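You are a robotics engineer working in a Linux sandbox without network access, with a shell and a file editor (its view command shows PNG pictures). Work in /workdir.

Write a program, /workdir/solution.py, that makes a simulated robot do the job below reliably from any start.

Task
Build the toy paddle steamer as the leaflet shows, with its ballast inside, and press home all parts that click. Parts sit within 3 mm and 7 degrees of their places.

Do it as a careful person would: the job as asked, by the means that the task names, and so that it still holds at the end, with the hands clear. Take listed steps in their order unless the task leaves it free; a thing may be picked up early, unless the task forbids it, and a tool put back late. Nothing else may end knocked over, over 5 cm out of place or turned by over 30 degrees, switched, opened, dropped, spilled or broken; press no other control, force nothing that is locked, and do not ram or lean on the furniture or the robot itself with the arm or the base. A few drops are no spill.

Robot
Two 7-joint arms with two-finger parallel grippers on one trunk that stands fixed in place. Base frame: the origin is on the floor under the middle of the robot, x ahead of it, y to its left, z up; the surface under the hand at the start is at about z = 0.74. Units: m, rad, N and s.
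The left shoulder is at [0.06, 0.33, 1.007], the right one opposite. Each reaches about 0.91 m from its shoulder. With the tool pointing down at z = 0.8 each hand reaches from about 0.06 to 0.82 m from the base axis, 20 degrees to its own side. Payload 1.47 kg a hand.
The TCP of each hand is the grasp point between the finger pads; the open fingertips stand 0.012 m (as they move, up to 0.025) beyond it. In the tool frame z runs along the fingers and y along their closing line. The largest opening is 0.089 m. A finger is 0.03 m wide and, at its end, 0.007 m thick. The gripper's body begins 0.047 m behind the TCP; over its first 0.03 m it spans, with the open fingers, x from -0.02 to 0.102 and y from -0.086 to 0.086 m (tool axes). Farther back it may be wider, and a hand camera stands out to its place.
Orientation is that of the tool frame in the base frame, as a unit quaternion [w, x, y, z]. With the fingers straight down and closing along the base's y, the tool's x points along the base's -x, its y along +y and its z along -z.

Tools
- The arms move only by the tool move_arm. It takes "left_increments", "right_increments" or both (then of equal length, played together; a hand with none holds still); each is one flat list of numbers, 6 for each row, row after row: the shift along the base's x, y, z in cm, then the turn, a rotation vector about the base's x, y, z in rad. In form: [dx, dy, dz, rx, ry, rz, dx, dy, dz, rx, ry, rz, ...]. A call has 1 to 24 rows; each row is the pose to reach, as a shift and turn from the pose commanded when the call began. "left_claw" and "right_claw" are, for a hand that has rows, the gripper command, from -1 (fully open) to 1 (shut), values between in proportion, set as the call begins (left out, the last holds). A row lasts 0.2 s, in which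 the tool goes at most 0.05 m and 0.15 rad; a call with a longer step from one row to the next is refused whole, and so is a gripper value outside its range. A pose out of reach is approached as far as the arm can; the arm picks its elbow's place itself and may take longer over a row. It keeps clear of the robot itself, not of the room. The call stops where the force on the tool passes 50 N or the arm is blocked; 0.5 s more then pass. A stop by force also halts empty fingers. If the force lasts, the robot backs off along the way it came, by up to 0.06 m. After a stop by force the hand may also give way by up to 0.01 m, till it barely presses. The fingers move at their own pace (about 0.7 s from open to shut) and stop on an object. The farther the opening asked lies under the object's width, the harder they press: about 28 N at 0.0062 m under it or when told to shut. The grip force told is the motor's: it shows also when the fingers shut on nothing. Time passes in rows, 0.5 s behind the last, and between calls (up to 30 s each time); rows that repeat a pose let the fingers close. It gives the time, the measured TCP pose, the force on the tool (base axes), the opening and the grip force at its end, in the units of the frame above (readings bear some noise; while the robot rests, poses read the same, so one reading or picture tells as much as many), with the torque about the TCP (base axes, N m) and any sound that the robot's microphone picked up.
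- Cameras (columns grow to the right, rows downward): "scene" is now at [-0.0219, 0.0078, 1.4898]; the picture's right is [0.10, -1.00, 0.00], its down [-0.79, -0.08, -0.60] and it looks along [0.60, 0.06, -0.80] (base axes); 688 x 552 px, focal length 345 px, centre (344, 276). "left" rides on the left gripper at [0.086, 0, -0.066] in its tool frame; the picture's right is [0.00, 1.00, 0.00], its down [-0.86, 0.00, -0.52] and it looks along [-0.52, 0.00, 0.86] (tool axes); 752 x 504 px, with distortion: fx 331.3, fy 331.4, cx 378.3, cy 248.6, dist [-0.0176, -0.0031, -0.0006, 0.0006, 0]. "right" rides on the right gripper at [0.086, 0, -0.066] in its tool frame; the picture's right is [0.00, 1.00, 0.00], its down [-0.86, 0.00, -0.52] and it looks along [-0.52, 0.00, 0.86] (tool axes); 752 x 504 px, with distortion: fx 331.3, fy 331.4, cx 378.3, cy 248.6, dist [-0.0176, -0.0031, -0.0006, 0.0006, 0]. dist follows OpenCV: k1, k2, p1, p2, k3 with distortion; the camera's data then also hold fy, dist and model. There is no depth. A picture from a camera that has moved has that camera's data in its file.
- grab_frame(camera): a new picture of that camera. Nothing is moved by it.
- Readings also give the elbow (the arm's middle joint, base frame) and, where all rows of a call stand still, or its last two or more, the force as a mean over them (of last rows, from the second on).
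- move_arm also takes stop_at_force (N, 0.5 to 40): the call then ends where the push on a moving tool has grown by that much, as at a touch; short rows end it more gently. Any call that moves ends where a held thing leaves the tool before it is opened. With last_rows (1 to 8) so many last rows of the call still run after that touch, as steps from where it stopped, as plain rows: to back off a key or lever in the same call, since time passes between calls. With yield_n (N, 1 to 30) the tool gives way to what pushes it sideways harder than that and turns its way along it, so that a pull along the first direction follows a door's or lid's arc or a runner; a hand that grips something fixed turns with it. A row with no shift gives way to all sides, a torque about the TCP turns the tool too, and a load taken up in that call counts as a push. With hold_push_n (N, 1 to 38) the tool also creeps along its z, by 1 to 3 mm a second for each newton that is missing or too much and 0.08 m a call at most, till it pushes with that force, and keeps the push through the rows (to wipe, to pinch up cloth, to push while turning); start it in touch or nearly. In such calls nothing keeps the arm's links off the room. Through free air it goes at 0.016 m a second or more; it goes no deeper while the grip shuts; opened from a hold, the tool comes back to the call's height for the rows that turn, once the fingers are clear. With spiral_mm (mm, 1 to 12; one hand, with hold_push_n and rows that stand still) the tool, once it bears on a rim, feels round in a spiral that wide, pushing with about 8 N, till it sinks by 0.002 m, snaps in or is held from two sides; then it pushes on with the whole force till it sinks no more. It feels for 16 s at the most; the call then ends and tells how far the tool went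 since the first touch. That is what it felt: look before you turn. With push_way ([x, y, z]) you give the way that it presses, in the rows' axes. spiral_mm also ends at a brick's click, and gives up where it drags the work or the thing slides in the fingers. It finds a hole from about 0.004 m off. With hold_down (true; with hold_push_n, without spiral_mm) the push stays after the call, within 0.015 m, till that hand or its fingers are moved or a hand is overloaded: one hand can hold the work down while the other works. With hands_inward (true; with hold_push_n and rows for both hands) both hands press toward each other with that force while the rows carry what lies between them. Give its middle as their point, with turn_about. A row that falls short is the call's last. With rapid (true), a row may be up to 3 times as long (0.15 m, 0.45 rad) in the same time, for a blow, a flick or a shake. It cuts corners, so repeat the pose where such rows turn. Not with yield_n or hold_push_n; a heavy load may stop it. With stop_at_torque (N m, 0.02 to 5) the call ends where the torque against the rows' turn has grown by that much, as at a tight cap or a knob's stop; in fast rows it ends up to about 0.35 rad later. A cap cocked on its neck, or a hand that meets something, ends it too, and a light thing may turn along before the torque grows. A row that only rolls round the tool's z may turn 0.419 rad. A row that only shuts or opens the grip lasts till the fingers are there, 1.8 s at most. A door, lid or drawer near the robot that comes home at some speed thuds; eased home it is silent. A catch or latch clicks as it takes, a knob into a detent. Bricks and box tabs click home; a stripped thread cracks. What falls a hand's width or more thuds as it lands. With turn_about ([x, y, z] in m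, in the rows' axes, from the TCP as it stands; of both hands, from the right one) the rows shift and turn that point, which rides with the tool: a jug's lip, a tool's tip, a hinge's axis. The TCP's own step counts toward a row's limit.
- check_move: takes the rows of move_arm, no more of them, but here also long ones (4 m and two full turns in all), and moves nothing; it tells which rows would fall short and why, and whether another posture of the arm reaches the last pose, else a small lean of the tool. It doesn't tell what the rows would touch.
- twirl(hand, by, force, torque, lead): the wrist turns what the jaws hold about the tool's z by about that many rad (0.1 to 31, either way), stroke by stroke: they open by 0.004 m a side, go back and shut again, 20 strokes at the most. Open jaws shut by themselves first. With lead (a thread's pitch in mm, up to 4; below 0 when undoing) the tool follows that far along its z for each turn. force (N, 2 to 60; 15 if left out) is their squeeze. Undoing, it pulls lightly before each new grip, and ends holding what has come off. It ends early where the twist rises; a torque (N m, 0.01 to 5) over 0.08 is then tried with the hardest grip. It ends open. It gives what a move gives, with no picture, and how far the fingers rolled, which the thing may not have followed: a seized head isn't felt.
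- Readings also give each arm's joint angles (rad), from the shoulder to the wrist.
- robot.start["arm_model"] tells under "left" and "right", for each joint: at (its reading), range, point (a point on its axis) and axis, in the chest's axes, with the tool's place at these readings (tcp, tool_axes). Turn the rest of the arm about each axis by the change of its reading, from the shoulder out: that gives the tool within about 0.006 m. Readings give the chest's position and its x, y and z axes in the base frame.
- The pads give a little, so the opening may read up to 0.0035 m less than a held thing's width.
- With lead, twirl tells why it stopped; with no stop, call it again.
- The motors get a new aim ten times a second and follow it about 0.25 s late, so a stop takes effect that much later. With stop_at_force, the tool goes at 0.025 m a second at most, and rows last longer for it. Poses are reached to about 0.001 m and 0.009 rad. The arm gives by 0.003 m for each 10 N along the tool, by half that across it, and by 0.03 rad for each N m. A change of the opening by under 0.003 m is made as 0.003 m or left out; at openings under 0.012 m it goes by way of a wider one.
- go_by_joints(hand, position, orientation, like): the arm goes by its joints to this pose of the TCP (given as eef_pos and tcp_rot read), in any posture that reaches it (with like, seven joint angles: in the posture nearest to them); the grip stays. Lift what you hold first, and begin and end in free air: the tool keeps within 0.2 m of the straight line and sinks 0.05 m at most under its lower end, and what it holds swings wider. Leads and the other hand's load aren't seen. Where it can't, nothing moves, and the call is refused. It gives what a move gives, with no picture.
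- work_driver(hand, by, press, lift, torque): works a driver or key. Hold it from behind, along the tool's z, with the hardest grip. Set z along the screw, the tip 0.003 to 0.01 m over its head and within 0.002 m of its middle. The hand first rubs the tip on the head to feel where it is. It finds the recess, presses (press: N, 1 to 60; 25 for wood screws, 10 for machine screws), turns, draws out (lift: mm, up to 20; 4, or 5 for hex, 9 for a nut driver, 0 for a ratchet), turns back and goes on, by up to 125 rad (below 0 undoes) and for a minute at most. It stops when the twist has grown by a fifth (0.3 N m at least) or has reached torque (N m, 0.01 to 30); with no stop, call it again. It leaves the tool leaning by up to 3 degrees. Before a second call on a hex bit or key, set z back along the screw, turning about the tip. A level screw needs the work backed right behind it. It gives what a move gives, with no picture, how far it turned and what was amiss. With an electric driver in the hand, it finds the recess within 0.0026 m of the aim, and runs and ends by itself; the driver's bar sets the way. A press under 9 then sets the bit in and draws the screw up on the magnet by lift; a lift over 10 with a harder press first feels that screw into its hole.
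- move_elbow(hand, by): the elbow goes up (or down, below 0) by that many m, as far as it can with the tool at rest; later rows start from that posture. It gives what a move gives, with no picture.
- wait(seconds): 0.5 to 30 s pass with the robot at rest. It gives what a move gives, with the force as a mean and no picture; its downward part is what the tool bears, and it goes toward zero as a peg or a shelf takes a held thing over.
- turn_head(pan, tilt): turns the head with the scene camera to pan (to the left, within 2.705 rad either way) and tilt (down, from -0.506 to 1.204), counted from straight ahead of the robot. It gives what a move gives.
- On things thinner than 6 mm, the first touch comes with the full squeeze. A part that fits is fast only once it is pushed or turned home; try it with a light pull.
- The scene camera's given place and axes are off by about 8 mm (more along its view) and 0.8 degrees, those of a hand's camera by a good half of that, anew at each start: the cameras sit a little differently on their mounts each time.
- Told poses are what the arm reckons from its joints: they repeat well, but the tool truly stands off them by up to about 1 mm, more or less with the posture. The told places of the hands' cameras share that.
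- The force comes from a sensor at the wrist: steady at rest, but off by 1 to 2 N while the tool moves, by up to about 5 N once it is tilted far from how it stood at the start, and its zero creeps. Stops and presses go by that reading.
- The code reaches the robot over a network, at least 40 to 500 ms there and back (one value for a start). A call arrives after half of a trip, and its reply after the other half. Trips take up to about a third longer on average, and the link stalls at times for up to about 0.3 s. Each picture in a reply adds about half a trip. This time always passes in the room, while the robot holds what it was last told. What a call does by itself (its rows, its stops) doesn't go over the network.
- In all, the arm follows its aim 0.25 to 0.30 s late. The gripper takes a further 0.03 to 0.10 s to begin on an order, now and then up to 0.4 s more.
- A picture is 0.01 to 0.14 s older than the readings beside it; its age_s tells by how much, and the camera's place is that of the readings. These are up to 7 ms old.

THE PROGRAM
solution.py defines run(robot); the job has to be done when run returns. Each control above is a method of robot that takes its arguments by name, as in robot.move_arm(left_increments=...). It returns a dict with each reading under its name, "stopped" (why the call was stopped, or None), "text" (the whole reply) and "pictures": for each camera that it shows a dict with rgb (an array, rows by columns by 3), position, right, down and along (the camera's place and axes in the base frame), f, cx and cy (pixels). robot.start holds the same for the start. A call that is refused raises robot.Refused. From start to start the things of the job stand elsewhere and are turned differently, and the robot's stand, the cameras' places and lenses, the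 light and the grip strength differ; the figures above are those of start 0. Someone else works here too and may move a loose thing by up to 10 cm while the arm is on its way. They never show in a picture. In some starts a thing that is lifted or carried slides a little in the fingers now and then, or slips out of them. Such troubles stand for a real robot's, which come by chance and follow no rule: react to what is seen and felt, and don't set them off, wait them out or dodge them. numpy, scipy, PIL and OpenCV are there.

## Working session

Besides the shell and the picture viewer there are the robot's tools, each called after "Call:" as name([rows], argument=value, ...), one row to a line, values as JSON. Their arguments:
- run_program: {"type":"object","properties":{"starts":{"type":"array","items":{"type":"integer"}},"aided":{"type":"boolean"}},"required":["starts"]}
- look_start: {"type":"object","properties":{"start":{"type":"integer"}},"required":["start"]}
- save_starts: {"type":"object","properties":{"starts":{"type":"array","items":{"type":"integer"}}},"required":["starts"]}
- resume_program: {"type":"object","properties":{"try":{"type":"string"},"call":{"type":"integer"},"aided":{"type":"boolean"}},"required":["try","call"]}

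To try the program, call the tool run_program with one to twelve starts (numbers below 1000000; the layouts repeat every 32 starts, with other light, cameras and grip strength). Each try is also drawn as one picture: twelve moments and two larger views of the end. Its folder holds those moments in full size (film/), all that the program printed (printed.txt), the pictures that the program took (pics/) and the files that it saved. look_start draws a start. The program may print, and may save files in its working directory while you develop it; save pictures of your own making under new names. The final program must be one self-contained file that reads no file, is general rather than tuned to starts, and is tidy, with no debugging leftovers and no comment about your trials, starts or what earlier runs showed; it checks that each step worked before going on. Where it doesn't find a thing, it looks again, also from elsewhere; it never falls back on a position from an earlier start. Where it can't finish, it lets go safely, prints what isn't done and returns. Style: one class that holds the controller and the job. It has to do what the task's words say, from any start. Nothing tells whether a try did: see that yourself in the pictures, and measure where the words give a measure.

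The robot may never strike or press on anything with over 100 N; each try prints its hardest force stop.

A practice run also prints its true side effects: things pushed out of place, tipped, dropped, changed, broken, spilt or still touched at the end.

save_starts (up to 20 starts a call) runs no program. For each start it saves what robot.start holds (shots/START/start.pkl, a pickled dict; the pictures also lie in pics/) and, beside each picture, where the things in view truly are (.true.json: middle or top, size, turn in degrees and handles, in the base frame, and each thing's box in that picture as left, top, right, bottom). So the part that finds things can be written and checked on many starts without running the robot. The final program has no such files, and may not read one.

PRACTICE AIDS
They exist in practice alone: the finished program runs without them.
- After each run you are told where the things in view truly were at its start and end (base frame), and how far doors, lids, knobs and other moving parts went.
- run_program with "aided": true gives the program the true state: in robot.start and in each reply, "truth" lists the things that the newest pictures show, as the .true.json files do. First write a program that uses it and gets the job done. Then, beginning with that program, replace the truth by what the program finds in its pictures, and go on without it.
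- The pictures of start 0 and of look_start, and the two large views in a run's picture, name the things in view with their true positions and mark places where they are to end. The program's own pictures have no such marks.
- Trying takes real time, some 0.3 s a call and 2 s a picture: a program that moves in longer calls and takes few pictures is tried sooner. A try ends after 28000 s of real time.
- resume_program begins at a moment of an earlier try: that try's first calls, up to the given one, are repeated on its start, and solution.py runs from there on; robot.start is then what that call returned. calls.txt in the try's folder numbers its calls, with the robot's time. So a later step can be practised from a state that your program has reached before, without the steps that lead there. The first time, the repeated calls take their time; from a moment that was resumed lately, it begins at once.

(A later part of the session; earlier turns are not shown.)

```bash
        guesses = [(origin, (0, 0, 0, 0, phase, 0), (0.5, 0.5, 0.7, 0.015, 0.1 if free else 0.015, 0.015), 0)
                   for phase in (rad(np.arange(-30, 30, 10)) if free else (0,))]
        guesses += [(origin, (x, y, z, 0, 0, 0), (2, 2, 2, 0.08, 0.3 if free else 0.08, 0.05), 0.12)
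                    for x, y, z in product((-1.5, 1.5), (-1.5, 1.5), (3, 7))]
        seen = best_fit(part.kind, part.pose, views, self.things(part), guesses)
        axis = 1 if free else 2
        return (seen.score > 0.4 and norm(middle_of(seen) - middle_of(part)) < 2.5
                and seen.pose[:3, axis] @ part.pose[:3, axis] > np.cos(rad(6)))

    def verify(self, step, views):
        """Makes sure that a part is in its seat, by a closer look if need be. If it is not, it counts as missing."""
        self.focus = middle_of(self.boat[step.name])
        if not self.sits(step, views) and not self.sits(step, self.look_round(self.focus, 170)):
            del self.boat[step.name]
            raise RuntimeError(f"the {step.name} is not in its seat")

    # ------------------------------------------------------------ handling

    def pick(self, way):
        """Takes the part up. Tells whether it did: a barrel that turns out to lie the other way round needs a new plan."""
        hand, grip, part = way.hand, way.grip, way.part
        self.focus, self.venture = middle_of(part), part.pose @ way.likeness @ grip.tool
        rise = (part.pose @ way.likeness)[:3, :3] @ grip.rise
        self.rest_both()
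        self.grip(hand, grip.width + 2 * grip.gap)
        self.travel(hand, shift(*50 * rise) @ self.venture)
        view = self.look(hand)
        score = self.fit_boat([view], middle_of(part)) if part.kind == "hull" else self.refit(part, [view])
        if (score or 0) < 0.45:
            self.give_up_on(part, f"the {part.kind} is not where it was")
        if part.kind == "barrel" and hole_evidence(part, [view]) < -0.1:
            turn_over(part)
            return False
        grasp = part.pose @ way.likeness @ grip.tool
        top = min((apply(part.pose, part.shape.corners) @ rise).max(), grasp[:3, 3] @ rise + 15)
        tips = (apply(grasp, finger_points(2 * round(self.opening[hand] / 2))) @ rise).min()
        self.slide(hand, shift(*max(0, top + 8 - tips) * rise) @ grasp)
        if not self.slide(hand, grasp, 3, stop_at_force=6) and norm(offset(self.tool[hand], grasp)) > 2:
            self.give_up_on(part, f"the fingers met something over the {part.kind}")
        self.grip(hand, 0)
        if not -4 < self.opening[hand] - grip.width < 2:
            self.give_up_on(part, f"the fingers missed the {part.kind}")
        ideal = inv(grip.tool)
        in_tool = nudged(ideal, offset(inv(self.tool[hand]) @ part.pose @ way.likeness, ideal) * (1, 0, 1, 0, 1, 0))
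        haven = (way.goal, way.rest) if part.perched else (part.pose @ way.likeness, rest_of(part))
        self.held = Record(hand=hand, part=part, grip=grip, in_tool=in_tool, down=-grasp[2, :3], haven=haven)
        self.slide(hand, shift(z=20) @ self.aim[hand], 5)
        return True

    def give_up_on(self, part, reason):
        """Ends the step, and has the part looked for anew."""
        self.forget(part)
        self.adrift = part.kind == "hull"
        raise RuntimeError(reason)

    def fit_held(self, views):
        """Finds how the part lies in the fingers, where it may have slid downward or, less likely, swung."""
        held = self.held
        riding = [Record(**vars(view)) for view in views]
        for view in riding:
            view.pose, view.screens = inv(view.tool) @ view.pose, [Record(shape=view.screens[0].shape, pose=np.eye(4))]
        pads = shift(z=tip_depth(held.grip.width) - 6)
        downs = np.linspace(*(np.arctan2(down[0], down[2]) for down in (held.down, -self.tool[held.hand][2, :3])), 3)
        guesses = [(pads, np.zeros(6), (0.7, 0.5, 0.5, 0.006, 0.012, 0.006), 0)]
        guesses += [(pads @ spin(EY, down), (0, 0, z, 0, 0, 0), (0.6, 0.5, 2, 0.006, 0.012, 0.006), 0.08)
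                    for down, z in product(np.unique(downs.round(1)), (2, 4, 6, 9, 12))]
        guesses += [(pads, (0, 0, z, 0, swing, 0), (1, 0.5, 1.5, 0.006, 0.1, 0.006), 0.22)
                    for z, swing in product((0, 4), (0, -0.12, 0.12, -0.25, 0.25))]
        held.in_tool = best_fit(held.part.kind, held.in_tool, riding, [], guesses).pose
        for view in views:
            view.screens.append(new_thing(held.part.kind, view.tool @ held.in_tool))

    def release(self):
        """Opens the fingers a little and lifts them clear."""
        held, self.held = self.held, None
        self.grip(held.hand, held.grip.width + 2 * held.grip.leaving_gap)
        self.slide(held.hand, shift(z=45) @ self.aim[held.hand], 8)

    def set_down(self, goal, rest):
        held = self.held
        hand, part = held.hand, held.part
        self.focus, self.venture = apply(goal, part.shape.middle), goal @ held.grip.tool
        self.travel(hand, shift(z=20) @ goal @ inv(held.in_tool))
        self.fit_held([self.look(hand)])
        target = goal @ inv(held.in_tool)
        self.slide(hand, shift(z=15 if in_holder(part.kind, goal) else 7) @ target)
        self.slide(hand, shift(z=-3) @ target, 0.8, stop_at_force=3)
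        part.pose = settled(part.kind, goal if rest in KINDS[part.kind].rests else goal @ inv(tipped(rest)))
        part.perched = False
        if part.kind == "hull":
            self.moor_at(part.pose)
        self.release()

    def sight(self, step, in_base):
        """Looks at the held part and at its seat from both sides. Gives the tool's pose that seats it."""
        held, base = self.held, self.boat[step.base]
        hand, ground, views = held.hand, self.ground(), []
        target = shift(z=step.overlap + 12) @ base.pose @ in_base @ inv(held.in_tool)
        reach = np.ptp(apply(held.in_tool, held.part.shape.corners)[:, 1]) / 2 + 14
        for side in (1, -1):
            pose = within_reach(hand, shift(*(side * reach * unit(target[:3, 1] * (1, 1, 0)))) @ target)
            lift = max(0, 16 - headroom(ground.coarse, placed(pose, self.bulk(hand)))[0])
            self.travel(hand, within_reach(hand, shift(z=lift) @ pose))
            views.append(self.look(hand))
        self.fit_held(views)
        if (self.fit_boat(views, base.pose[:3, 3]) or 0) < 0.45:
            self.adrift = True
            raise RuntimeError("the boat is not where it was")
        near = new_thing(base.kind, base.pose)
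        fit(views, [freedom([near], near.pose, (0.4, 0.4, 0.3, 0.002, 0.002, 0.005))], self.things(held.part, base)
            if base.kind != "hull" else [], (2.5, 1.5, 1.5))
        return near.pose @ in_base @ inv(held.in_tool)

    def insert(self, step, in_base):
        """Lowers the held part into its seat, feeling round for it if need be. Gives the tool's pose with the part home."""
        hand, free = self.held.hand, step.kind == "wheel"
        for _ in range(3):
            target = self.sight(step, in_base)
            self.travel(hand, shift(z=step.overlap + 4) @ target)
            self.slide(hand, shift(z=0.5 if free else -2.5) @ target, 1.2, stop_at_force=4)
            if self.tool[hand][2, 3] - target[2, 3] > 2.4 and not free:
                self.follow(hand, [self.aim[hand]] * 2, hold_push_n=10, spiral_mm=3, push_way=[0, 0, -1])
                self.aim[hand] = self.tool[hand]
                self.slide(hand, shift(z=-4) @ self.tool[hand], 1, stop_at_force=2)
            if self.clicked or self.tool[hand][2, 3] - target[2, 3] < 3.5:
                return target
            self.slide(hand, shift(z=step.overlap + 4) @ self.aim[hand], 4)
        raise RuntimeError(f"the {step.name} does not go into its seat")

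    def push(self, hand, force, lowest):
        """Pushes straight down, harder step by step, till the part clicks, and eases off again."""
        zero, felt = self.force[hand], np.zeros(3)
        for _ in range(20):
            if self.clicked or felt[2] > force or self.tool[hand][2, 3] < lowest:
                break
            deeper = shift(*0.3 * felt[:2], -min(3.5, 0.5 + (force - felt[2]) / 2)) @ self.aim[hand]
            if not self.follow(hand, [deeper] * 2, pressing=True):
                break
            felt = self.force[hand] - zero
        self.slide(hand, self.tool[hand], 8)

    def press(self, step):
        """Presses a part home with the fingertips."""
        part, (height, forward, opening, turn) = self.boat[step.name], step.press
        tips = shift(forward, 0, height + tip_depth(opening)) @ spin(EX, PI)
        poses = np.array([likeness @ tips @ spin(EZ, angle) for likeness in likenesses(part.kind, part.pose)
                          for angle in (turn, -turn, PI + turn, PI - turn)])
        ground = terrain(self.things(), self.table, self.shunned)
        costs = {hand: awkwardness(hand, shift(z=1.5) @ poses, opening, 0, ground)
                 + norm(poses - self.tool[hand], axis=(1, 2)) / 500 for hand in SIDES}
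        hand = min(SIDES, key=lambda hand: costs[hand].min())
        if costs[hand].min() == np.inf:
            raise RuntimeError(f"there is no way to press the {step.name}")
        self.focus, self.venture, self.clicked = middle_of(part), poses[costs[hand].argmin()], False
        on_part = inv(part.pose) @ self.venture
        self.rest(next(other for other in SIDES if other != hand))
        self.travel(hand, shift(z=35) @ self.venture)
        self.grip(hand, opening)
        self.verify(step, [view := self.look(hand)])
        if view.tool is not self.tool[hand]:
            self.rest_both()
            self.grip(hand, opening)
        target = part.pose @ on_part
        self.travel(hand, shift(z=8) @ target)
        self.slide(hand, shift(z=-2) @ target, 1.2, stop_at_force=4)
        self.push(hand, PUSH_BY_TIPS, target[2, 3] - 3)
        self.slide(hand, shift(z=35) @ self.aim[hand], 8)
        if not self.clicked:
            raise RuntimeError(f"the {step.name} does not click")
        self.fast.add(step.name)

    def seat(self, step, goal):
        held, base = self.held, self.boat[step.base]
        hand, part = held.hand, held.part
        self.focus, self.venture, self.clicked = goal[:3, 3], goal @ held.grip.tool, False
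        target = self.insert(step, inv(base.pose) @ goal)
        if step.kind != "wheel":
            self.push(hand, PUSH_IN_GRIP if step.press else LIGHT_PUSH, target[2, 3] - 2)
        self.forget(part)
        part.pose, part.aboard, self.boat[step.name] = base.pose @ step.seat, base.aboard @ step.seat, part
        if step.press and self.clicked:
            self.fast.add(step.name)
        self.release()
        if not step.press:
            self.verify(step, [self.look(hand)])

    # ------------------------------------------------------------ the steps

    def plan(self, choices):
        """The easiest way to bring a loose part nearer to one of these seats."""
        ways = []
        for step, part in product(choices, self.loose):
            if part.kind == step.kind:
                seats, others = seat_poses(step.kind, self.boat[step.base].pose @ step.seat), self.things(part)
                way = plan_carry(part, seats, terrain(others, self.table, self.shunned), room_left(self.table, others))
                if way:
                    way.step = step
                    ways.append(way)
        return min(ways, key=lambda way: way.cost, default=None)

    def fetch_boat(self):
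        """Brings the boat nearer if an end of it is hard to reach, while it is low enough to be gripped."""
        hull = self.boat["hull"]
        if remoteness(hull.pose) > EASY_REACH and "long cabin" not in self.boat:
            others = self.things(hull)
            ground = terrain(others, self.table, self.shunned)
            way = easiest_carry(hull, [berths(hull, room_left(self.table, others))], ground)
            if way and self.pick(way):
                self.set_down(way.goal, UPRIGHT)

    def advance(self, choices):
        """Takes a part to one of these seats, or to a place where it can be gripped better."""
        self.fetch_boat()
        way = self.plan(choices)
        if not way:
            for part in self.loose:
                if part.kind == choices[0].kind:
                    self.focus = middle_of(part)
                    self.forget(part)
            raise RuntimeError(f"there is no way to fit the {choices[0].name}")
        if self.pick(way):
            self.seat(way.step, way.goal) if way.rest == SEATED else self.set_down(way.goal, way.rest)

    def unpressed(self):
        return [step for step in JOINTS if step.press and step.name in self.boat and step.name not in self.fast]

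    def work(self):
        """Does the leaflet's steps that are left, and at the end looks at the parts that only lie in their seats."""
        for choices in STEPS:
            for _ in range(MOST_CARRIES):
                for step in self.unpressed():
                    self.press(step)
                left = [step for step in choices if step.name not in self.boat]
                if not left:
                    break
                self.advance(left)
            else:
                raise RuntimeError(f"the {left[0].name} takes too many new grips")
        views = self.look_round(apply(self.boat["hull"].pose, (-25, 0, 60)), 230)
        for step in JOINTS:
            if not step.press and step.kind not in ("ballast", "mast"):
                self.verify(step, views)

    def let_go(self):
        """Sets down what is held and takes the hands away."""
        if self.held:
            self.slide(self.held.hand, shift(z=25) @ self.aim[self.held.hand], 5)
            self.set_down(*self.held.haven)
        for hand in SIDES:
            if self.tool[hand][2, 3] < TABLE + 180:
                self.grip(hand, min(FULL_OPENING, self.opening[hand] + 6))
                self.slide(hand, shift(z=50) @ self.aim[hand], 8)
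        self.rest_both()

    def recover(self):
        """Looks afresh round the place of a mishap, and finds again whatever has moved."""
        views = self.look_round(np.r_[self.focus[:2], TABLE + 20], 260) if self.focus is not None else []
        self.recognise(views)
        self.search(views)

    def build(self):
        setbacks, most_built = 0, 0
        while setbacks < MOST_SETBACKS:
            try:
                self.let_go()
                self.recover() if self.stocked else self.take_stock()
                self.work()
                break
            except (RuntimeError, self.robot.Refused) as trouble:
                print(f"Setback: {trouble}.")
                self.shunned, self.venture = self.shunned + [self.venture] * (self.venture is not None), None
                built = len(self.boat) + len(self.fast)
                setbacks, most_built = 1 if built > most_built else setbacks + 1, max(built, most_built)
        for _ in range(3):
            try:
                self.let_go()
                break
            except (RuntimeError, self.robot.Refused) as trouble:
                print(f"While letting go: {trouble}.")
        undone = [f"the {step.name} is not fitted" for step in JOINTS if step.name not in self.boat]
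        undone += [f"the {step.name} is not pressed home" for step in self.unpressed()]
        print("Not done: " + "; ".join(undone) + "." if undone else "The paddle steamer is built.")


def run(robot):
    Shipwright(robot).build()
E
python - <<'E'
exec(open('/workdir/dev/sub.py').read())
sub('src/e_finding.py','def locate(kind','''def turn_over(part):
    part.pose = part.pose @ shift(z=2 * part.shape.middle[2]) @ spin(EX, PI)


def fits_among(part, known):
    """Whether the part keeps, for the most, out of the known things."""
    points = apply(part.pose, part_points(part.kind))
    within = points[:, 2] < TABLE - 3
    for other in known:
        depths = np.c_[apply(inv(other.pose), points), np.ones(len(points))] @ other.shape.planes.T
        within |= (np.maximum.reduceat(depths, other.shape.starts, 1) < -1.4).any(1)
    return within.mean() < 0.15


def locate(kind''')
E
```

```text
(no output)
```

```bash
cd /workdir && ls && wc -l src/* dev/* && cat dev/mk.sh && cat dev/log.py
```

```text
__pycache__
ba.py
dev
geo.py
lst.py
mont.py
ortho.py
pics
runs
shots
solution.py
src
start0
   227 src/a_geometry.py
   206 src/b_parts.py
    32 src/c_hand.py
   170 src/d_vision.py
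   323 src/e_finding.py
   138 src/f_arm.py
   140 src/g_plans.py
   642 src/h_job.py
    44 dev/base.py
   192 dev/core.py
    18 dev/ex1.py
    31 dev/ex2.py
    26 dev/ex3.py
    61 dev/ex5.py
     7 dev/fit1.pkl
     5 dev/fit12.pkl
     4 dev/fit14.pkl
     6 dev/fit15.pkl
     9 dev/fit2.pkl
     9 dev/fit3.pkl
     8 dev/fit5.pkl
     9 dev/fit7.pkl
     8 dev/fit8.pkl
    11 dev/fit9.pkl
    93 dev/fitdims.py
    44 dev/lib.py
    96 dev/log.py
    10 dev/m.py
     4 dev/mk.sh
     1 dev/none.py
    68 dev/pmodels.py
    20 dev/start0_fit.pkl
     6 dev/sub.py
     9 dev/survey_ex.py
    14 dev/t_cal.py
    27 dev/t_col.py
    12 dev/t_col2.py
    15 dev/t_dbg.py
    31 dev/t_dims.py
    18 dev/t_find.py
    21 dev/t_fit.py
    12 dev/t_fit2.py
    29 dev/t_held.py
    15 dev/t_ik.py
    10 dev/t_map.py
    22 dev/t_perch.py
    35 dev/t_plan.py
    13 dev/t_stock.py
  2951 total
#!/bin/bash
cd /workdir
if [ -z "$1" ]; then cat src/*.py > solution.py; else cat src/*.py dev/log.py dev/$1.py > solution.py; fi
python -m py_compile solution.py


# ---- development harness
import pickle, time, traceback
np.set_printoptions(suppress=True, linewidth=220, precision=1)
LOG = open("log.txt", "w", buffering=1); T0 = time.time()
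def log(*a): print(*a, file=LOG)
_print = print
def print(*a, file=None): _print(*a, file=LOG); file or _print(*a)
DEG = np.array([1, 1, 1, 57.3, 57.3, 57.3])
def draw(v, things, f=2):
    im = cv2.resize(np.clip(v.image, 0, 255).astype(np.uint8)[:, :, ::-1], None, fx=f, fy=f, interpolation=cv2.INTER_CUBIC)
    for t in things:
        if len(t.shape.core) == 0: continue
        X, _, _ = visible_edges(Record(**{**vars(v), "screens": [s for s in v.screens if s is not t]}), t, things)
        for u in (project(v, X) + .5) * f - .5 if len(X) else []:
            cv2.circle(im, (int(u[0] * 16), int(u[1] * 16)), 12, (255, 0, 0) if t.kind in ("cabin", "deck", "mast", "ballast", "wheel", "lamp") else (255, 255, 255), -1, cv2.LINE_AA, 4)
    return im[::-1, ::-1]
PENDING = []
def flush(S, tag):
    for v in PENDING:
        things = S.things(v.held) + v.screens[1:]
        name = f"v{v.call:04d}_{tag.replace(' ', '_')}"
        cv2.imwrite(name + ".jpg", draw(v, things), [cv2.IMWRITE_JPEG_QUALITY, 85])
        pic = dict(v.picture); pic["rgb"] = cv2.imencode(".png", pic["rgb"])[1]
        pickle.dump(dict(picture=pic, errors=S.errors[v.hand], tool=v.tool, opening=v.opening, hand=v.hand, things=[(t.kind, t.pose) for t in things], boat=list(S.boat), held=v.in_tool), open(name + ".pkl", "wb"))
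    PENDING.clear()
def save_state(S):
    pickle.dump({k: v for k, v in vars(S).items() if k not in ("robot", "reply")}, open(f"state{S.robot.n:04d}.pkl", "wb"))
class Spy:
    def __init__(s, robot): s.r, s.n, s.start, s.Refused, s.S = robot, 0, robot.start, robot.Refused, None
    def __getattr__(s, name):
        def call(**a):
            s.n += 1
            try: r = getattr(s.r, name)(**a)
            except Exception as e: log(f"      [{s.n}] {name} REFUSED {str(e)[:300]}"); raise
            if name == "grab_frame": s.picture = r["pictures"][a["camera"]]; s.truth = r.get("truth")
            why = r.get("stopped") or ("now the measured" in r["text"] and r["text"].strip().split("\n")[-1])
            if "as much as was asked" in str(why): why = None
            if why or r.get("heard"): log(f"      [{s.n}] {'spiral' if 'spiral_mm' in a else name}", str(why or "").replace("; the commanded pose is now the measured one", "")[:230], r.get("heard") or "")
            return r
        return call
def wrap_method(name, before=None, after=None, tag=None):
    f = getattr(Shipwright, name)
    def g(S, *a, **k):
        m = before(S, *a, **k) if before else None
        try: r = f(S, *a, **k)
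        except Exception:
            if tag: flush(S, "ERR_" + name)
            raise
        if after: after(S, m, r, *a, **k)
        if tag: flush(S, tag(S, *a, **k))
        return r
    setattr(Shipwright, name, g)
def seen(S, m, v, hand):
    v.picture, v.opening, v.call, v.held, v.in_tool = S.robot.picture, S.opening[hand], S.robot.n, S.held and S.held.part, S.held and (S.held.part.kind, S.held.in_tool, S.held.grip.width); PENDING.append(v)
wrap_method("look", after=seen)
def stock(S, *a):
    log("  things", " ".join(f"{t.kind}:{getattr(t, 'score', 0):.2f}" for t in S.loose), "missing", S.missing(), "hull", S.boat["hull"].pose[:2, 3], round(np.degrees(heading(S.boat["hull"].pose[:3, 0]))), "reach", remoteness(S.boat["hull"].pose))
wrap_method("take_stock", after=lambda S, *a: (log("errors", *[e * (1, 1, 1, 1e3, 1e3, 1e3, 1e3, 1, 1, 1e3) for e in S.errors.values()]), stock(S)), tag=lambda S: "survey")
wrap_method("recover", after=stock, tag=lambda S: "recover")
wrap_method("advance", before=lambda S, c: save_state(S))
def tilt(P): return round(float(np.degrees(np.arccos(np.clip(-P[2, 2], -1, 1)))))
def joints(S, h): return np.array(S.reply[h + "_joint angles"])[2:]
def pre_pick(S, w):
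    log(f"== [{S.robot.n}] {w.part.kind} -> {w.step.name if w.rest == SEATED else w.rest} {w.hand} cost {w.cost:.1f} w{w.grip.width} tilt {tilt(w.part.pose @ w.likeness @ w.grip.tool)}/{tilt(w.goal @ w.grip.tool)} at {middle_of(w.part)[:2].round()} clock {S.reply['clock']} real {time.time() - T0:.0f}")
    return w.part.pose
wrap_method("pick", pre_pick, lambda S, P, r, w: log("  picked", offset(w.part.pose, P)[[0, 1, 5]] * (1, 1, 57), f"score {getattr(w.part, 'score', 0):.2f} open {S.opening[w.hand] - w.grip.width:.1f}", joints(S, w.hand)), lambda S, w: "pick_" + w.part.kind)
def held_log(S, P, r, views):
    F = S.held.fits; b = max(F[1:], key=lambda e: e[0]) if len(F) > 1 else F[0]
    log("  held", offset(S.held.in_tool, P) * DEG, f"{F[0][0]:.2f} other {b[0]:.2f}", offset(b[1], P)[[0, 2, 4]] * (1, 1, 57))
wrap_method("fit_held", lambda S, v: S.held.in_tool, held_log)
wrap_method("fit_boat", lambda S, v, c: S.boat["hull"].pose, lambda S, P, r, v, c: log("  boat", offset(S.boat["hull"].pose, P) * DEG, r and round(r, 2)))
def sighted(S, m, r, step, b): S.target = r
wrap_method("sight", after=sighted, tag=lambda S, step, b: "sight_" + step.name)
wrap_method("set_down", after=lambda S, *a: setattr(S, "target", None), before=lambda S, *a: setattr(S, "target", None), tag=lambda S, *a: "down")
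def slid(S, m, r, hand, target, *a, **k):
    if "stop_at_force" in k and S.held:
        ref = S.target if getattr(S, "target", None) is not None else target
        log(f"  [{S.robot.n}] F{k['stop_at_force']} {'free' if r else 'stop'}", offset(S.tool[hand], ref) * DEG, "f", np.array(S.reply[hand + "_force"]), f"open {S.opening[hand] - S.held.grip.width:.1f}", joints(S, hand) if k["stop_at_force"] < 5 else "")
wrap_method("slide", after=slid)
wrap_method("check", after=lambda S, m, r, step, v: log("  seated", r[0] * DEG, f"{r[1]:.2f}", "CLICK" if S.clicked else "no click"), tag=lambda S, step, v: "seated_" + step.name)
def pushed(S, m, r, hand, target, *a, **k):
    if getattr(S, "pushing", None) is not None: S.pushing.append((S.force[hand].round(0), round(float(S.tool[hand][2, 3] - S.low), 1)))
wrap_method("follow", after=pushed)
def pre_push(S, hand, force, lowest): S.pushing, S.low = [], lowest + (2 if S.held else 4)
def post_push(S, m, r, hand, force, lowest):
    P, S.pushing = S.pushing, None
    log(f"  push {'grip' if S.held else 'TIPS'}", "CLICK" if S.clicked else "none", " ".join(f"{f[2]:.0f}/{norm(f[:2]):.0f}@{z}" for f, z in P))
wrap_method("push", pre_push, post_push)
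wrap_method("press", tag=lambda S, step: "press_" + step.name)
def run(robot):
    S = Shipwright(Spy(robot))
    try: S.build()
    except Exception: log(traceback.format_exc())
    flush(S, "last"); log("end", S.robot.n, S.reply["clock"], round(time.time() - T0), "done", len(S.boat))
```

```bash
cd /workdir && cat src/a_geometry* src/b_parts*
```

```text
"""Builds the toy paddle steamer. Lengths are in mm and angles in rad, unless said otherwise."""

from functools import cache
from itertools import product
from types import SimpleNamespace as Record

import cv2
import numpy as np
from numpy.linalg import norm
from scipy.ndimage import maximum_filter
from scipy.spatial import ConvexHull
from scipy.spatial.transform import Rotation

EX, EY, EZ = np.eye(3)
PI = np.pi
rad = np.radians


# ---------------------------------------------------------------- frames

def unit(vector):
    return vector / np.maximum(norm(vector, axis=-1, keepdims=True), 1e-12)


def frame(place=(0, 0, 0), rotation=np.eye(3)):
    pose = np.eye(4)
    pose[:3, :3], pose[:3, 3] = rotation, place
    return pose


def shift(x=0.0, y=0.0, z=0.0):
    return frame((x, y, z))


def spin(axis, angle):
    return frame(rotation=cv2.Rodrigues(axis * float(angle))[0])


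def inv(pose):
    return frame(-pose[:3, :3].T @ pose[:3, 3], pose[:3, :3].T)


def apply(pose, points):
    return np.asarray(points, float) @ pose[:3, :3].T + pose[:3, 3]


def nudged(pose, step):
    """The pose shifted by step[:3] and turned about its own origin by step[3:]."""
    return frame(pose[:3, 3] + step[:3], cv2.Rodrigues(np.array(step[3:], float))[0] @ pose[:3, :3])


def offset(pose, origin):
    """The step that nudges origin into pose."""
    return np.r_[pose[:3, 3] - origin[:3, 3], Rotation.from_matrix(pose[:3, :3] @ origin[:3, :3].T).as_rotvec()]


def heading(vector):
    return np.arctan2(vector[..., 1], vector[..., 0])


def wrap(angle):
    return (angle + PI) % (2 * PI) - PI


# ---------------------------------------------------------------- shapes
# A shape is made of pieces. Those with three columns are the corners of a convex solid. The others
# sample a rounded edge: centre of its fillet, direction, the two faces' normals, radius, sharpness.

def rectangle(length, width, x=0.0, y=0.0):
    return np.array([(-1, -1), (1, -1), (1, 1), (-1, 1)]) * (length / 2, width / 2) + (x, y)


def circle(count):
    angles = (np.arange(count) + 0.5) * 2 * PI / count
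    return np.c_[np.cos(angles), np.sin(angles), np.zeros(count)]


def outward(polygon):
    along = unit(np.roll(polygon, -1, 0) - polygon)
    return np.c_[along[:, 1], -along[:, 0]]


def inset(polygon, by):
    after = outward(polygon)
    before = np.roll(after, 1, 0)
    return polygon - by * (before + after) / (1 + (before * after).sum(1))[:, None]


def samples(corners, along, first, second, radius, sharp=True):
    corners, along, first, second = np.broadcast_arrays(corners, along, first, second)
    core = corners - radius * (first + second) / (1 + (first * second).sum(1))[:, None]
    return [np.c_[core, along, first, second, np.tile([radius, sharp and radius < 1.3], (len(core), 1))]]


def edge(start, end, first, second, radius=0.0, sharp=True, spacing=2.5):
    start, end = np.array(start, float), np.array(end, float)
    count = max(1, round(norm(end - start) / spacing))
    share = (np.arange(count)[:, None] + 0.5) / count
    return samples(start + share * (end - start), unit(end - start), first, second, radius, sharp)


def rim(polygon, z, up, side=1, radius=0.0):
    return sum((edge([*a, z], [*b, z], side * np.r_[normal, 0], up * EZ, radius)
                for a, b, normal in zip(polygon, np.roll(polygon, -1, 0), outward(polygon))), [])


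def posts(polygon, low, high, radius=0.0):
    after = np.c_[outward(polygon), np.zeros(len(polygon))]
    return sum((edge([*point, low], [*point, high], a, b, radius, a @ b < 0.7)
                for point, a, b in zip(polygon, np.roll(after, 1, 0), after)), [])


def solid(polygon, low, high):
    return [np.array([(*point, z) for z in (low, high) for point in polygon], float)]


def block(polygon, low, high, radius=0.0, ends=(1, -1)):
    rims = sum((rim(polygon, high if up > 0 else low, up, 1, radius) for up in ends), [])
    return solid(inset(polygon, 0.25 * radius), low, high) + posts(polygon, low, high, radius) + rims


def walls(polygon, thick, low, high, radius=0.0, ends=(1, -1)):
    inner = inset(polygon, thick)
    pieces = posts(polygon, low, high, radius)
    for i in range(len(polygon)):
        pieces += solid([polygon[i - 1], polygon[i], inner[i], inner[i - 1]], low, high)
    for up in ends:
        z = high if up > 0 else low
        pieces += rim(polygon, z, up, 1, radius) + rim(inner, z, up, -1, radius)
    return pieces


def lathe(profile, hollow=False):
    """A body round the z axis, from its convex section: corners (radius, z, fillet), anticlockwise.
    A fillet of None marks a corner that runs into something else."""
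    section = np.array([corner[:2] for corner in profile], float)
    normals, pieces, outline = outward(section), [], []
    for i, (size, z, fillet) in enumerate(profile):
        (r0, z0), (r1, z1) = normals[i - 1], normals[i]
        cut = 0.6 * (fillet or 0)
        outline += [(size + cut * z0, z - cut * r0), (size - cut * z1, z + cut * r1)]
        if fillet is not None:
            out = circle(max(12, round(4 * size)))
            pieces += samples(out * size + z * EZ, np.cross(EZ, out), r0 * out + z0 * EZ, r1 * out + z1 * EZ,
                              fillet, r0 * r1 + z0 * z1 < 0.5)
        if r1 > 0.99:
            _, top, above = profile[i + 1]
            for a, b in ((EX, EY), (EY, -EX), (-EX, -EY), (-EY, EX)):
                corner = (a + b) * size
                pieces += edge(corner + (z + (fillet or 0)) * EZ, corner + (top - (above or 0)) * EZ,
                               a, b, size, False, 1.5)
    spokes = [np.array([out * size + z * EZ for size, z in outline]) for out in circle(12)]
    if hollow:
        return pieces + [np.r_[spokes[i - 1], spokes[i]] for i in range(12)]
    return pieces + [np.vstack(spokes)]


def rod(size, low, high, foot=None, top=None):
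    return lathe([(0, low, None), (size, low, foot), (size, high, top), (0, high, None)])


def bore(size, z, up, fillet=0.8):
    out = circle(max(12, round(4 * size)))
    return samples(out * size + z * EZ, np.cross(EZ, out), -out, up * EZ, fillet)


def line_round(size, z, outward_share, upward_share):
    """A line drawn round the z axis, on a face that looks so far outward and upward."""
    out = circle(max(12, round(3 * size)))
    normal = unit(outward_share * out + upward_share * EZ)
    return samples(out * size + z * EZ, np.cross(EZ, out), normal, normal, 0)


def moved(pose, pieces):
    result = [piece.copy() for piece in pieces]
    for piece in result:
        piece[:, :3] = apply(pose, piece[:, :3])
        for column in range(3, min(piece.shape[1], 12), 3):
            piece[:, column:column + 3] = piece[:, column:column + 3] @ pose[:3, :3].T
    return result


def shape(pieces):
    solids = [piece for piece in pieces if piece.shape[1] == 3]
    rows = np.vstack([np.zeros((0, 14))] + [piece for piece in pieces if piece.shape[1] > 3])
    planes = [np.unique(ConvexHull(corners).equations.round(4), axis=0) for corners in solids]
    corners = np.vstack(solids)
    middle = (corners.min(0) + corners.max(0)) / 2
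    return Record(core=rows[:, :3], along=rows[:, 3:6], first=rows[:, 6:9], second=rows[:, 9:12],
                  radius=rows[:, 12], sharp=rows[:, 13] > 0, pieces=pieces, solids=solids, corners=corners,
                  middle=middle, extent=norm(corners - middle, axis=1).max(), planes=np.vstack(planes),
                  starts=np.cumsum([0] + [len(group) for group in planes[:-1]]))


def hidden(body, eye, points):
    """Which points the body hides from the eye, all in the body's frame."""
    way = points - eye
    near = norm(np.cross(unit(way), body.middle - eye), axis=1) < body.extent
    result = np.zeros(len(points), bool)
    if near.any():
        rate = way[near] @ body.planes[:, :3].T
        share = -(body.planes @ np.r_[eye, 1]) / np.where(rate == 0, 1e-12, rate)
        enter = np.maximum.reduceat(np.where(rate < 0, share, 0), body.starts, 1)
        leave = np.minimum.reduceat(np.where(rate >= 0, share, 1), body.starts, 1)
        result[near] = (np.maximum(enter, 0) < np.minimum(leave, 1)).any(1)
    return result


def contour(body, eye):
    """The body's edges as the eye sees them: points, normals across the line of sight, which of
    them are outlines, and points just clear of the surface."""
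    sight = eye - body.core
    first = (sight * body.first).sum(1) > body.radius
    second = (sight * body.second).sum(1) > body.radius
    seen = (first != second) | (first & body.sharp)
    sight, along, radius, outline = sight[seen], body.along[seen], body.radius[seen, None], (first != second)[seen]
    sight = sight - along * (sight * along).sum(1)[:, None]
    lean = np.minimum(radius / norm(sight, axis=1)[:, None], 1)
    corner = unit(body.first[seen] + body.second[seen])
    across = np.cross(along, unit(sight))
    across *= np.where((across * corner).sum(1) < 0, -1, 1)[:, None]
    across = np.where(outline[:, None], lean * unit(sight) + np.sqrt(1 - lean ** 2) * across, across)
    normal = np.where(outline[:, None], across, corner)
    points = body.core[seen] + radius * normal
    clear = points + (0.35 + np.minimum(0.45 * radius, 0.9)) * normal
    seen = ~hidden(body, eye, clear)
    return points[seen], across[seen], outline[seen], clear[seen]


# ---------------------------------------------------------------- the kit
# Each part's frame has its origin under its middle, z up and x toward the bow, as it sits in the boat.

def boat_outline():
    port = [(-106, 40), (29, 40), (64, 33), (90, 19), (105.8, 3)]
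    return np.array([(x, -y) for x, y in port] + port[::-1])


def hull_pieces():
    arm = np.array([(-153.8, 16.5), (-106, 16.5), (-106, 34), (-124, 40), (-133.3, 40), (-136.3, 36.2),
                    (-136.3, 26.7), (-143.7, 26.7), (-143.7, 36.2), (-146.7, 40), (-153.8, 40)])
    bearer = rim(arm, 3, 1) + rim(arm, -3, -1) + solid(np.r_[arm[:2], [(-106, 26.7), (-153.8, 26.7)]], -3, 3)
    bearer += solid(np.r_[[(-106, 26.7)], arm[2:7]], -3, 3) + solid(np.r_[arm[7:], [(-153.8, 26.7)]], -3, 3)
    bearer += edge((-153.8, 40, -3), (-153.8, 40, 3), -EX, EY) + edge((-153.8, 16.5, -3), (-153.8, 16.5, 3), -EX, -EY)
    return (walls(boat_outline(), 3.1, 0, 35, ends=(1,)) + rim(boat_outline(), 0, -1) + solid(boat_outline(), 0, 3)
            + walls(rectangle(57.1, 27.1, -16), 3, 3, 10, ends=(1,))
            + moved(shift(y=34) @ spin(EX, PI / 2), bearer) + moved(shift(y=-34) @ spin(EX, PI / 2), bearer))


def deck_pieces():
    peg = rod(3.9, 10, 19.2, top=0.9)
    return (block(boat_outline(), 7, 10, 0.5) + solid(inset(boat_outline(), 3.6), 0, 7)
            + block(rectangle(89, 40, -46.2), 10, 22, 0.9, ends=(1,))
            + moved(shift(36, 18), peg) + moved(shift(36, -18), peg)
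            + moved(shift(75.8), rod(8.5, 10, 26, top=0.6) + bore(3.5, 26, 1)))


def sun_deck_pieces():
    peg = rod(4.8, 12, 24.2, top=0.9)
    return (block(rectangle(104, 54), 8, 12, 1.2) + block(rectangle(89, 40), 0, 8, 0.9, ends=(-1,))
            + block(rectangle(23, 29, 31), 12, 20, 1.2, ends=(1,)) + moved(shift(-37), peg) + moved(shift(-8), peg))


def wheel_pieces():
    paddle = block(rectangle(19, 3, 15.5), -27, 27, 0.5)
    return moved(spin(EX, PI / 2), sum((moved(spin(EZ, k * PI / 3), paddle) for k in range(6)), [])
                 + rod(3, -41, 41, 0.6, 0.6) + rod(7.4, -29.2, 29.2, 0.6, 0.6))


def house_pieces(length, width, height, wall, portholes):
    pane = line_round(4.6, width / 2 + 0.3, 0, 1)
    panes = sum((moved(shift(x, 0, 0.6 * height) @ spin(EX, side * PI / 2), pane) for x in portholes for side in (1, -1)), [])
    return walls(rectangle(length, width), wall, 0, height, 0.4) + panes


def barrel_pieces():
    hoops = sum((line_round(9.2, z, 1, 0) for z in (3.8, 6, 16, 18.2)), [])
    return rod(9, 0, 22, 1.8, 1.8) + bore(4, 0, -1) + hoops + line_round(7.9, 0, 0, -1) + line_round(7.9, 22, 0, 1)


def ring_pieces():
    section = [(10.3, 0, 0), (15.3, 0, 0), (16.35, 1.2, 0), (16.55, 4.9, 0), (13.6, 8, 0), (11.3, 8, 0), (9, 5.1, 0), (9.1, 1.2, 0)]
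    return lathe(section, hollow=True) + line_round(16.55, 4.9, 1, 0) + line_round(9, 5.1, -1, 0)


def leaflet_pieces():
    """The leaning sheet, as steps that enclose it with some room at the sides."""
    return sum((solid(rectangle(10, 450, x + 5), 0, 1.6 * (x + 10)) for x in range(0, 160, 10)), [])


SHAPES = {name: shape(pieces) for name, pieces in {
    "hull": hull_pieces(),
    "wheel": wheel_pieces(),
    "ballast": block(rectangle(50, 20), 0, 16, 1.3) + rim(rectangle(49.8, 19.8), 15.5, 1),
    "deck": deck_pieces(),
    "cabin": house_pieces(96.1, 47.1, 30, 3.1, (-33, -11, 11, 33)),
    "sun deck": sun_deck_pieces(),
    "funnel": rod(10.55, 0, 26.1, 0.8, 0.8) + rod(8.1, 26.1, 46, top=1.9) + bore(4.8, 0, -1) + bore(5.3, 46, 1),
    "band": lathe([(8.5, 0, 0.7), (11.8, 0, 1), (11.8, 14, 1), (8.5, 14, 0.7)], hollow=True),
    "wheelhouse": house_pieces(30, 36, 26, 3, (0,)),
    "roof": block(rectangle(36, 42), 6, 15, 3.2) + block(rectangle(23, 29), 0, 6, 0.9, ends=(-1,)),
    "ring": ring_pieces(),
    "barrel": barrel_pieces(),
    "mast": rod(3.2, 0, 15.5, foot=0.8) + rod(6.2, 15.5, 63.5, 0.6, 0.6) + rod(3.1, 63.5, 74, top=0.8),
    "lamp": rod(8, 0, 18.5, 1.5, 7),
    "holder": rod(22, 0, 17.5, 0.6, 0.6),
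    "leaflet": leaflet_pieces(),
}.items()}

TABLE = 740.0
ROUND = 24
# Ways to rest: pitch and roll in degrees.
UPRIGHT, LYING, ON_SIDE, OVERTURNED, SEATED = (0, 0), (90, 0), (0, 90), (180, 0), None
# The slants from which a part falls upright when it is let go.
LEANS = {"barrel": [(20, 0)], "band": [(20, 0)], "lamp": [(20, 0)], "roof": [(55, 0)], "sun deck": [(55, 0), (-55, 0)]}


def faces(axis, width, across, heights, floor=-5.0, sunk=0.0, x=0.0, penalty=0.0):
    """Two opposite faces to grip: the closing axis, their distance and their extent. The fingers must stay
    over floor, and sunk higher yet in the part's seat. Faces off the part's middle lie round x."""
    points = [x * EX + a * abs(np.cross(axis, EZ)) + z * EZ
              for a in np.arange(across[0], across[1] + 0.1, 4) for z in np.arange(heights[0], heights[1] + 0.1)]
    return Record(axis=axis, width=width, points=np.array(points), floor=floor, sunk=sunk, penalty=penalty)


def kind_of_part(count, tint, folds, rests, *pairs):
    """How many there are, their colour, their symmetry about z, their ways to rest and their faces to grip."""
    return Record(count=count, tint=tint, folds=folds, rests=rests, pairs=pairs)


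# In the order of the search: where two kinds share a colour, the larger comes first.
KINDS = {
    "hull": kind_of_part(1, "red", 1, [UPRIGHT], faces(EY, 80, (-20, 12), (14, 34))),
    "deck": kind_of_part(1, "cream", 1, [UPRIGHT], faces(EY, 40, (-34, -2), (11, 21), 10),
                         faces(EX, 17, (0, 0), (12, 25), 10, 99, 75.8, 3)),
    "sun deck": kind_of_part(1, "blue", 1, [UPRIGHT, OVERTURNED], faces(EY, 54, (-16, 16), (9, 11), 0),
                             faces(EX, 23, (-12, 12), (13, 19), 12, 99, 31, 2)),
    "wheel": kind_of_part(1, "yellow", 2, [UPRIGHT], faces(EY, 54, (-12, 12), (14, 21), 12.3),
                          faces(EX, 27.6, (-16, 16), (20, 21), 4)),
    "cabin": kind_of_part(1, "pale", 2, [UPRIGHT, OVERTURNED, ON_SIDE, LYING], faces(EY, 47.2, (-16, 16), (12, 29), 0)),
    "wheelhouse": kind_of_part(1, "green", 2, [UPRIGHT, OVERTURNED, ON_SIDE, LYING],
                               faces(EY, 36, (-14, 14), (10, 25), 0), faces(EX, 30, (-16, 16), (10, 25), 0)),
    "roof": kind_of_part(1, "red", 2, [UPRIGHT, OVERTURNED], faces(EY, 42, (-16, 16), (9, 12), 0),
                         faces(EX, 36, (-16, 16), (9, 12), 0)),
    "ring": kind_of_part(1, "teal", ROUND, [UPRIGHT], faces(EY, 33, (0, 0), (3, 5), 0)),
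    "lamp": kind_of_part(1, "yellow", ROUND, [UPRIGHT, LYING], faces(EY, 16, (0, 0), (2, 11))),
    "funnel": kind_of_part(2, "orange", ROUND, [LYING, UPRIGHT, OVERTURNED], faces(EY, 21.1, (0, 0), (2, 25), 0)),
    "mast": kind_of_part(1, "pale", ROUND, [UPRIGHT, LYING], faces(EY, 12.4, (0, 0), (40, 63), 16)),
    "ballast": kind_of_part(1, "pale", 2, [UPRIGHT, ON_SIDE], faces(EY, 20, (-16, 16), (8, 15), 0, 7),
                            faces(EX, 50, (-8, 8), (8, 15), 0, 7)),
    "band": kind_of_part(2, "black", ROUND, [UPRIGHT, LYING], faces(EY, 23.6, (0, 0), (2, 13))),
    "barrel": kind_of_part(2, "brown", ROUND, [LYING, UPRIGHT, OVERTURNED], faces(EY, 18, (0, 0), (2, 20), 0)),
}
HOLDER_FLOOR = 4.0


def new_thing(kind, pose, body=None, perched=False):
    """A thing in the room. One that is perched leans or lies on another, not flat on the table."""
    return Record(kind=kind, shape=body or SHAPES[kind], pose=pose, perched=perched)


def middle_of(thing):
    return apply(thing.pose, thing.shape.middle)


def surface(solids, spacing):
    """Points all over the solids' faces."""
    points = []
    for corners in solids:
        for a, b, c in corners[ConvexHull(corners).simplices]:
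            count = int(max(norm(b - a), norm(c - a), norm(c - b)) / spacing) + 1
            u, v = np.array(np.triu_indices(count + 1))[..., None] / count
            points.append(a + u * (b - a) + (1 - v) * (c - a))
    points = np.vstack(points)
    return points[np.unique((1.5 * points / spacing).round(), axis=0, return_index=True)[1]]


@cache
def part_points(kind):
    return surface(SHAPES[kind].solids, 8)


def folds(kind, pose):
    """In how many turns about the vertical the part looks the same."""
    return KINDS[kind].folds if abs(pose[2, 2]) > 0.97 else 1


def likenesses(kind, pose):
    count = folds(kind, pose)
    return np.array([pose @ spin(EZ, 2 * PI * k / count) for k in range(count)])


def in_holder(kind, pose):
    return kind == "mast" and pose[2, 2] > 0.9


def settled(kind, pose):
    """The pose at the height where the part rests."""
    level = TABLE + HOLDER_FLOOR * in_holder(kind, pose)
    return shift(z=level - apply(pose, SHAPES[kind].corners)[:, 2].min()) @ pose


def tipped(rest):
    return spin(EY, rad(rest[0])) @ spin(EX, rad(rest[1]))


def resting(kind, rest):
    """The pose of a part that rests this way, with its middle over the origin."""
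    return settled(kind, tipped(rest) @ shift(*-SHAPES[kind].middle))


def rest_of(part):
    """The way that the part rests: one of the usual ones, or else its own pitch and roll."""
    up = part.pose[2, :3]
    usual = max(KINDS[part.kind].rests, key=lambda rest: tipped(rest)[2, :3] @ up)
    if tipped(usual)[2, :3] @ up > 0.995:
        return usual
    if abs(up[1]) < 0.02:
        return round(np.degrees(np.arctan2(-up[0], up[2]))), 0
    return round(np.degrees(np.arcsin(-up[0]))), round(np.degrees(np.arctan2(up[1], up[2])))


def plainest(kind, pose):
    """Of the poses in which the part looks the same, the one that is nearest to a usual way to rest."""
    if KINDS[kind].folds == ROUND:
        pose = pose @ spin(EZ, heading(-pose[2]))
    middle = shift(*SHAPES[kind].middle)
    turns = [spin(EZ, PI * k) for k in range(2 if KINDS[kind].folds == 2 else 1)]
    if kind == "wheel":
        turns = [spin(EY, PI * k / 3) for k in range(6)]
    if kind in ("ballast", "band", "ring"):
        turns += [turn @ spin(EY, PI) for turn in turns]
    ups = np.array([tipped(rest)[2, :3] for rest in KINDS[kind].rests])
    return max((pose @ middle @ turn @ inv(middle) for turn in turns), key=lambda pose: (ups @ pose[2, :3]).max())
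```

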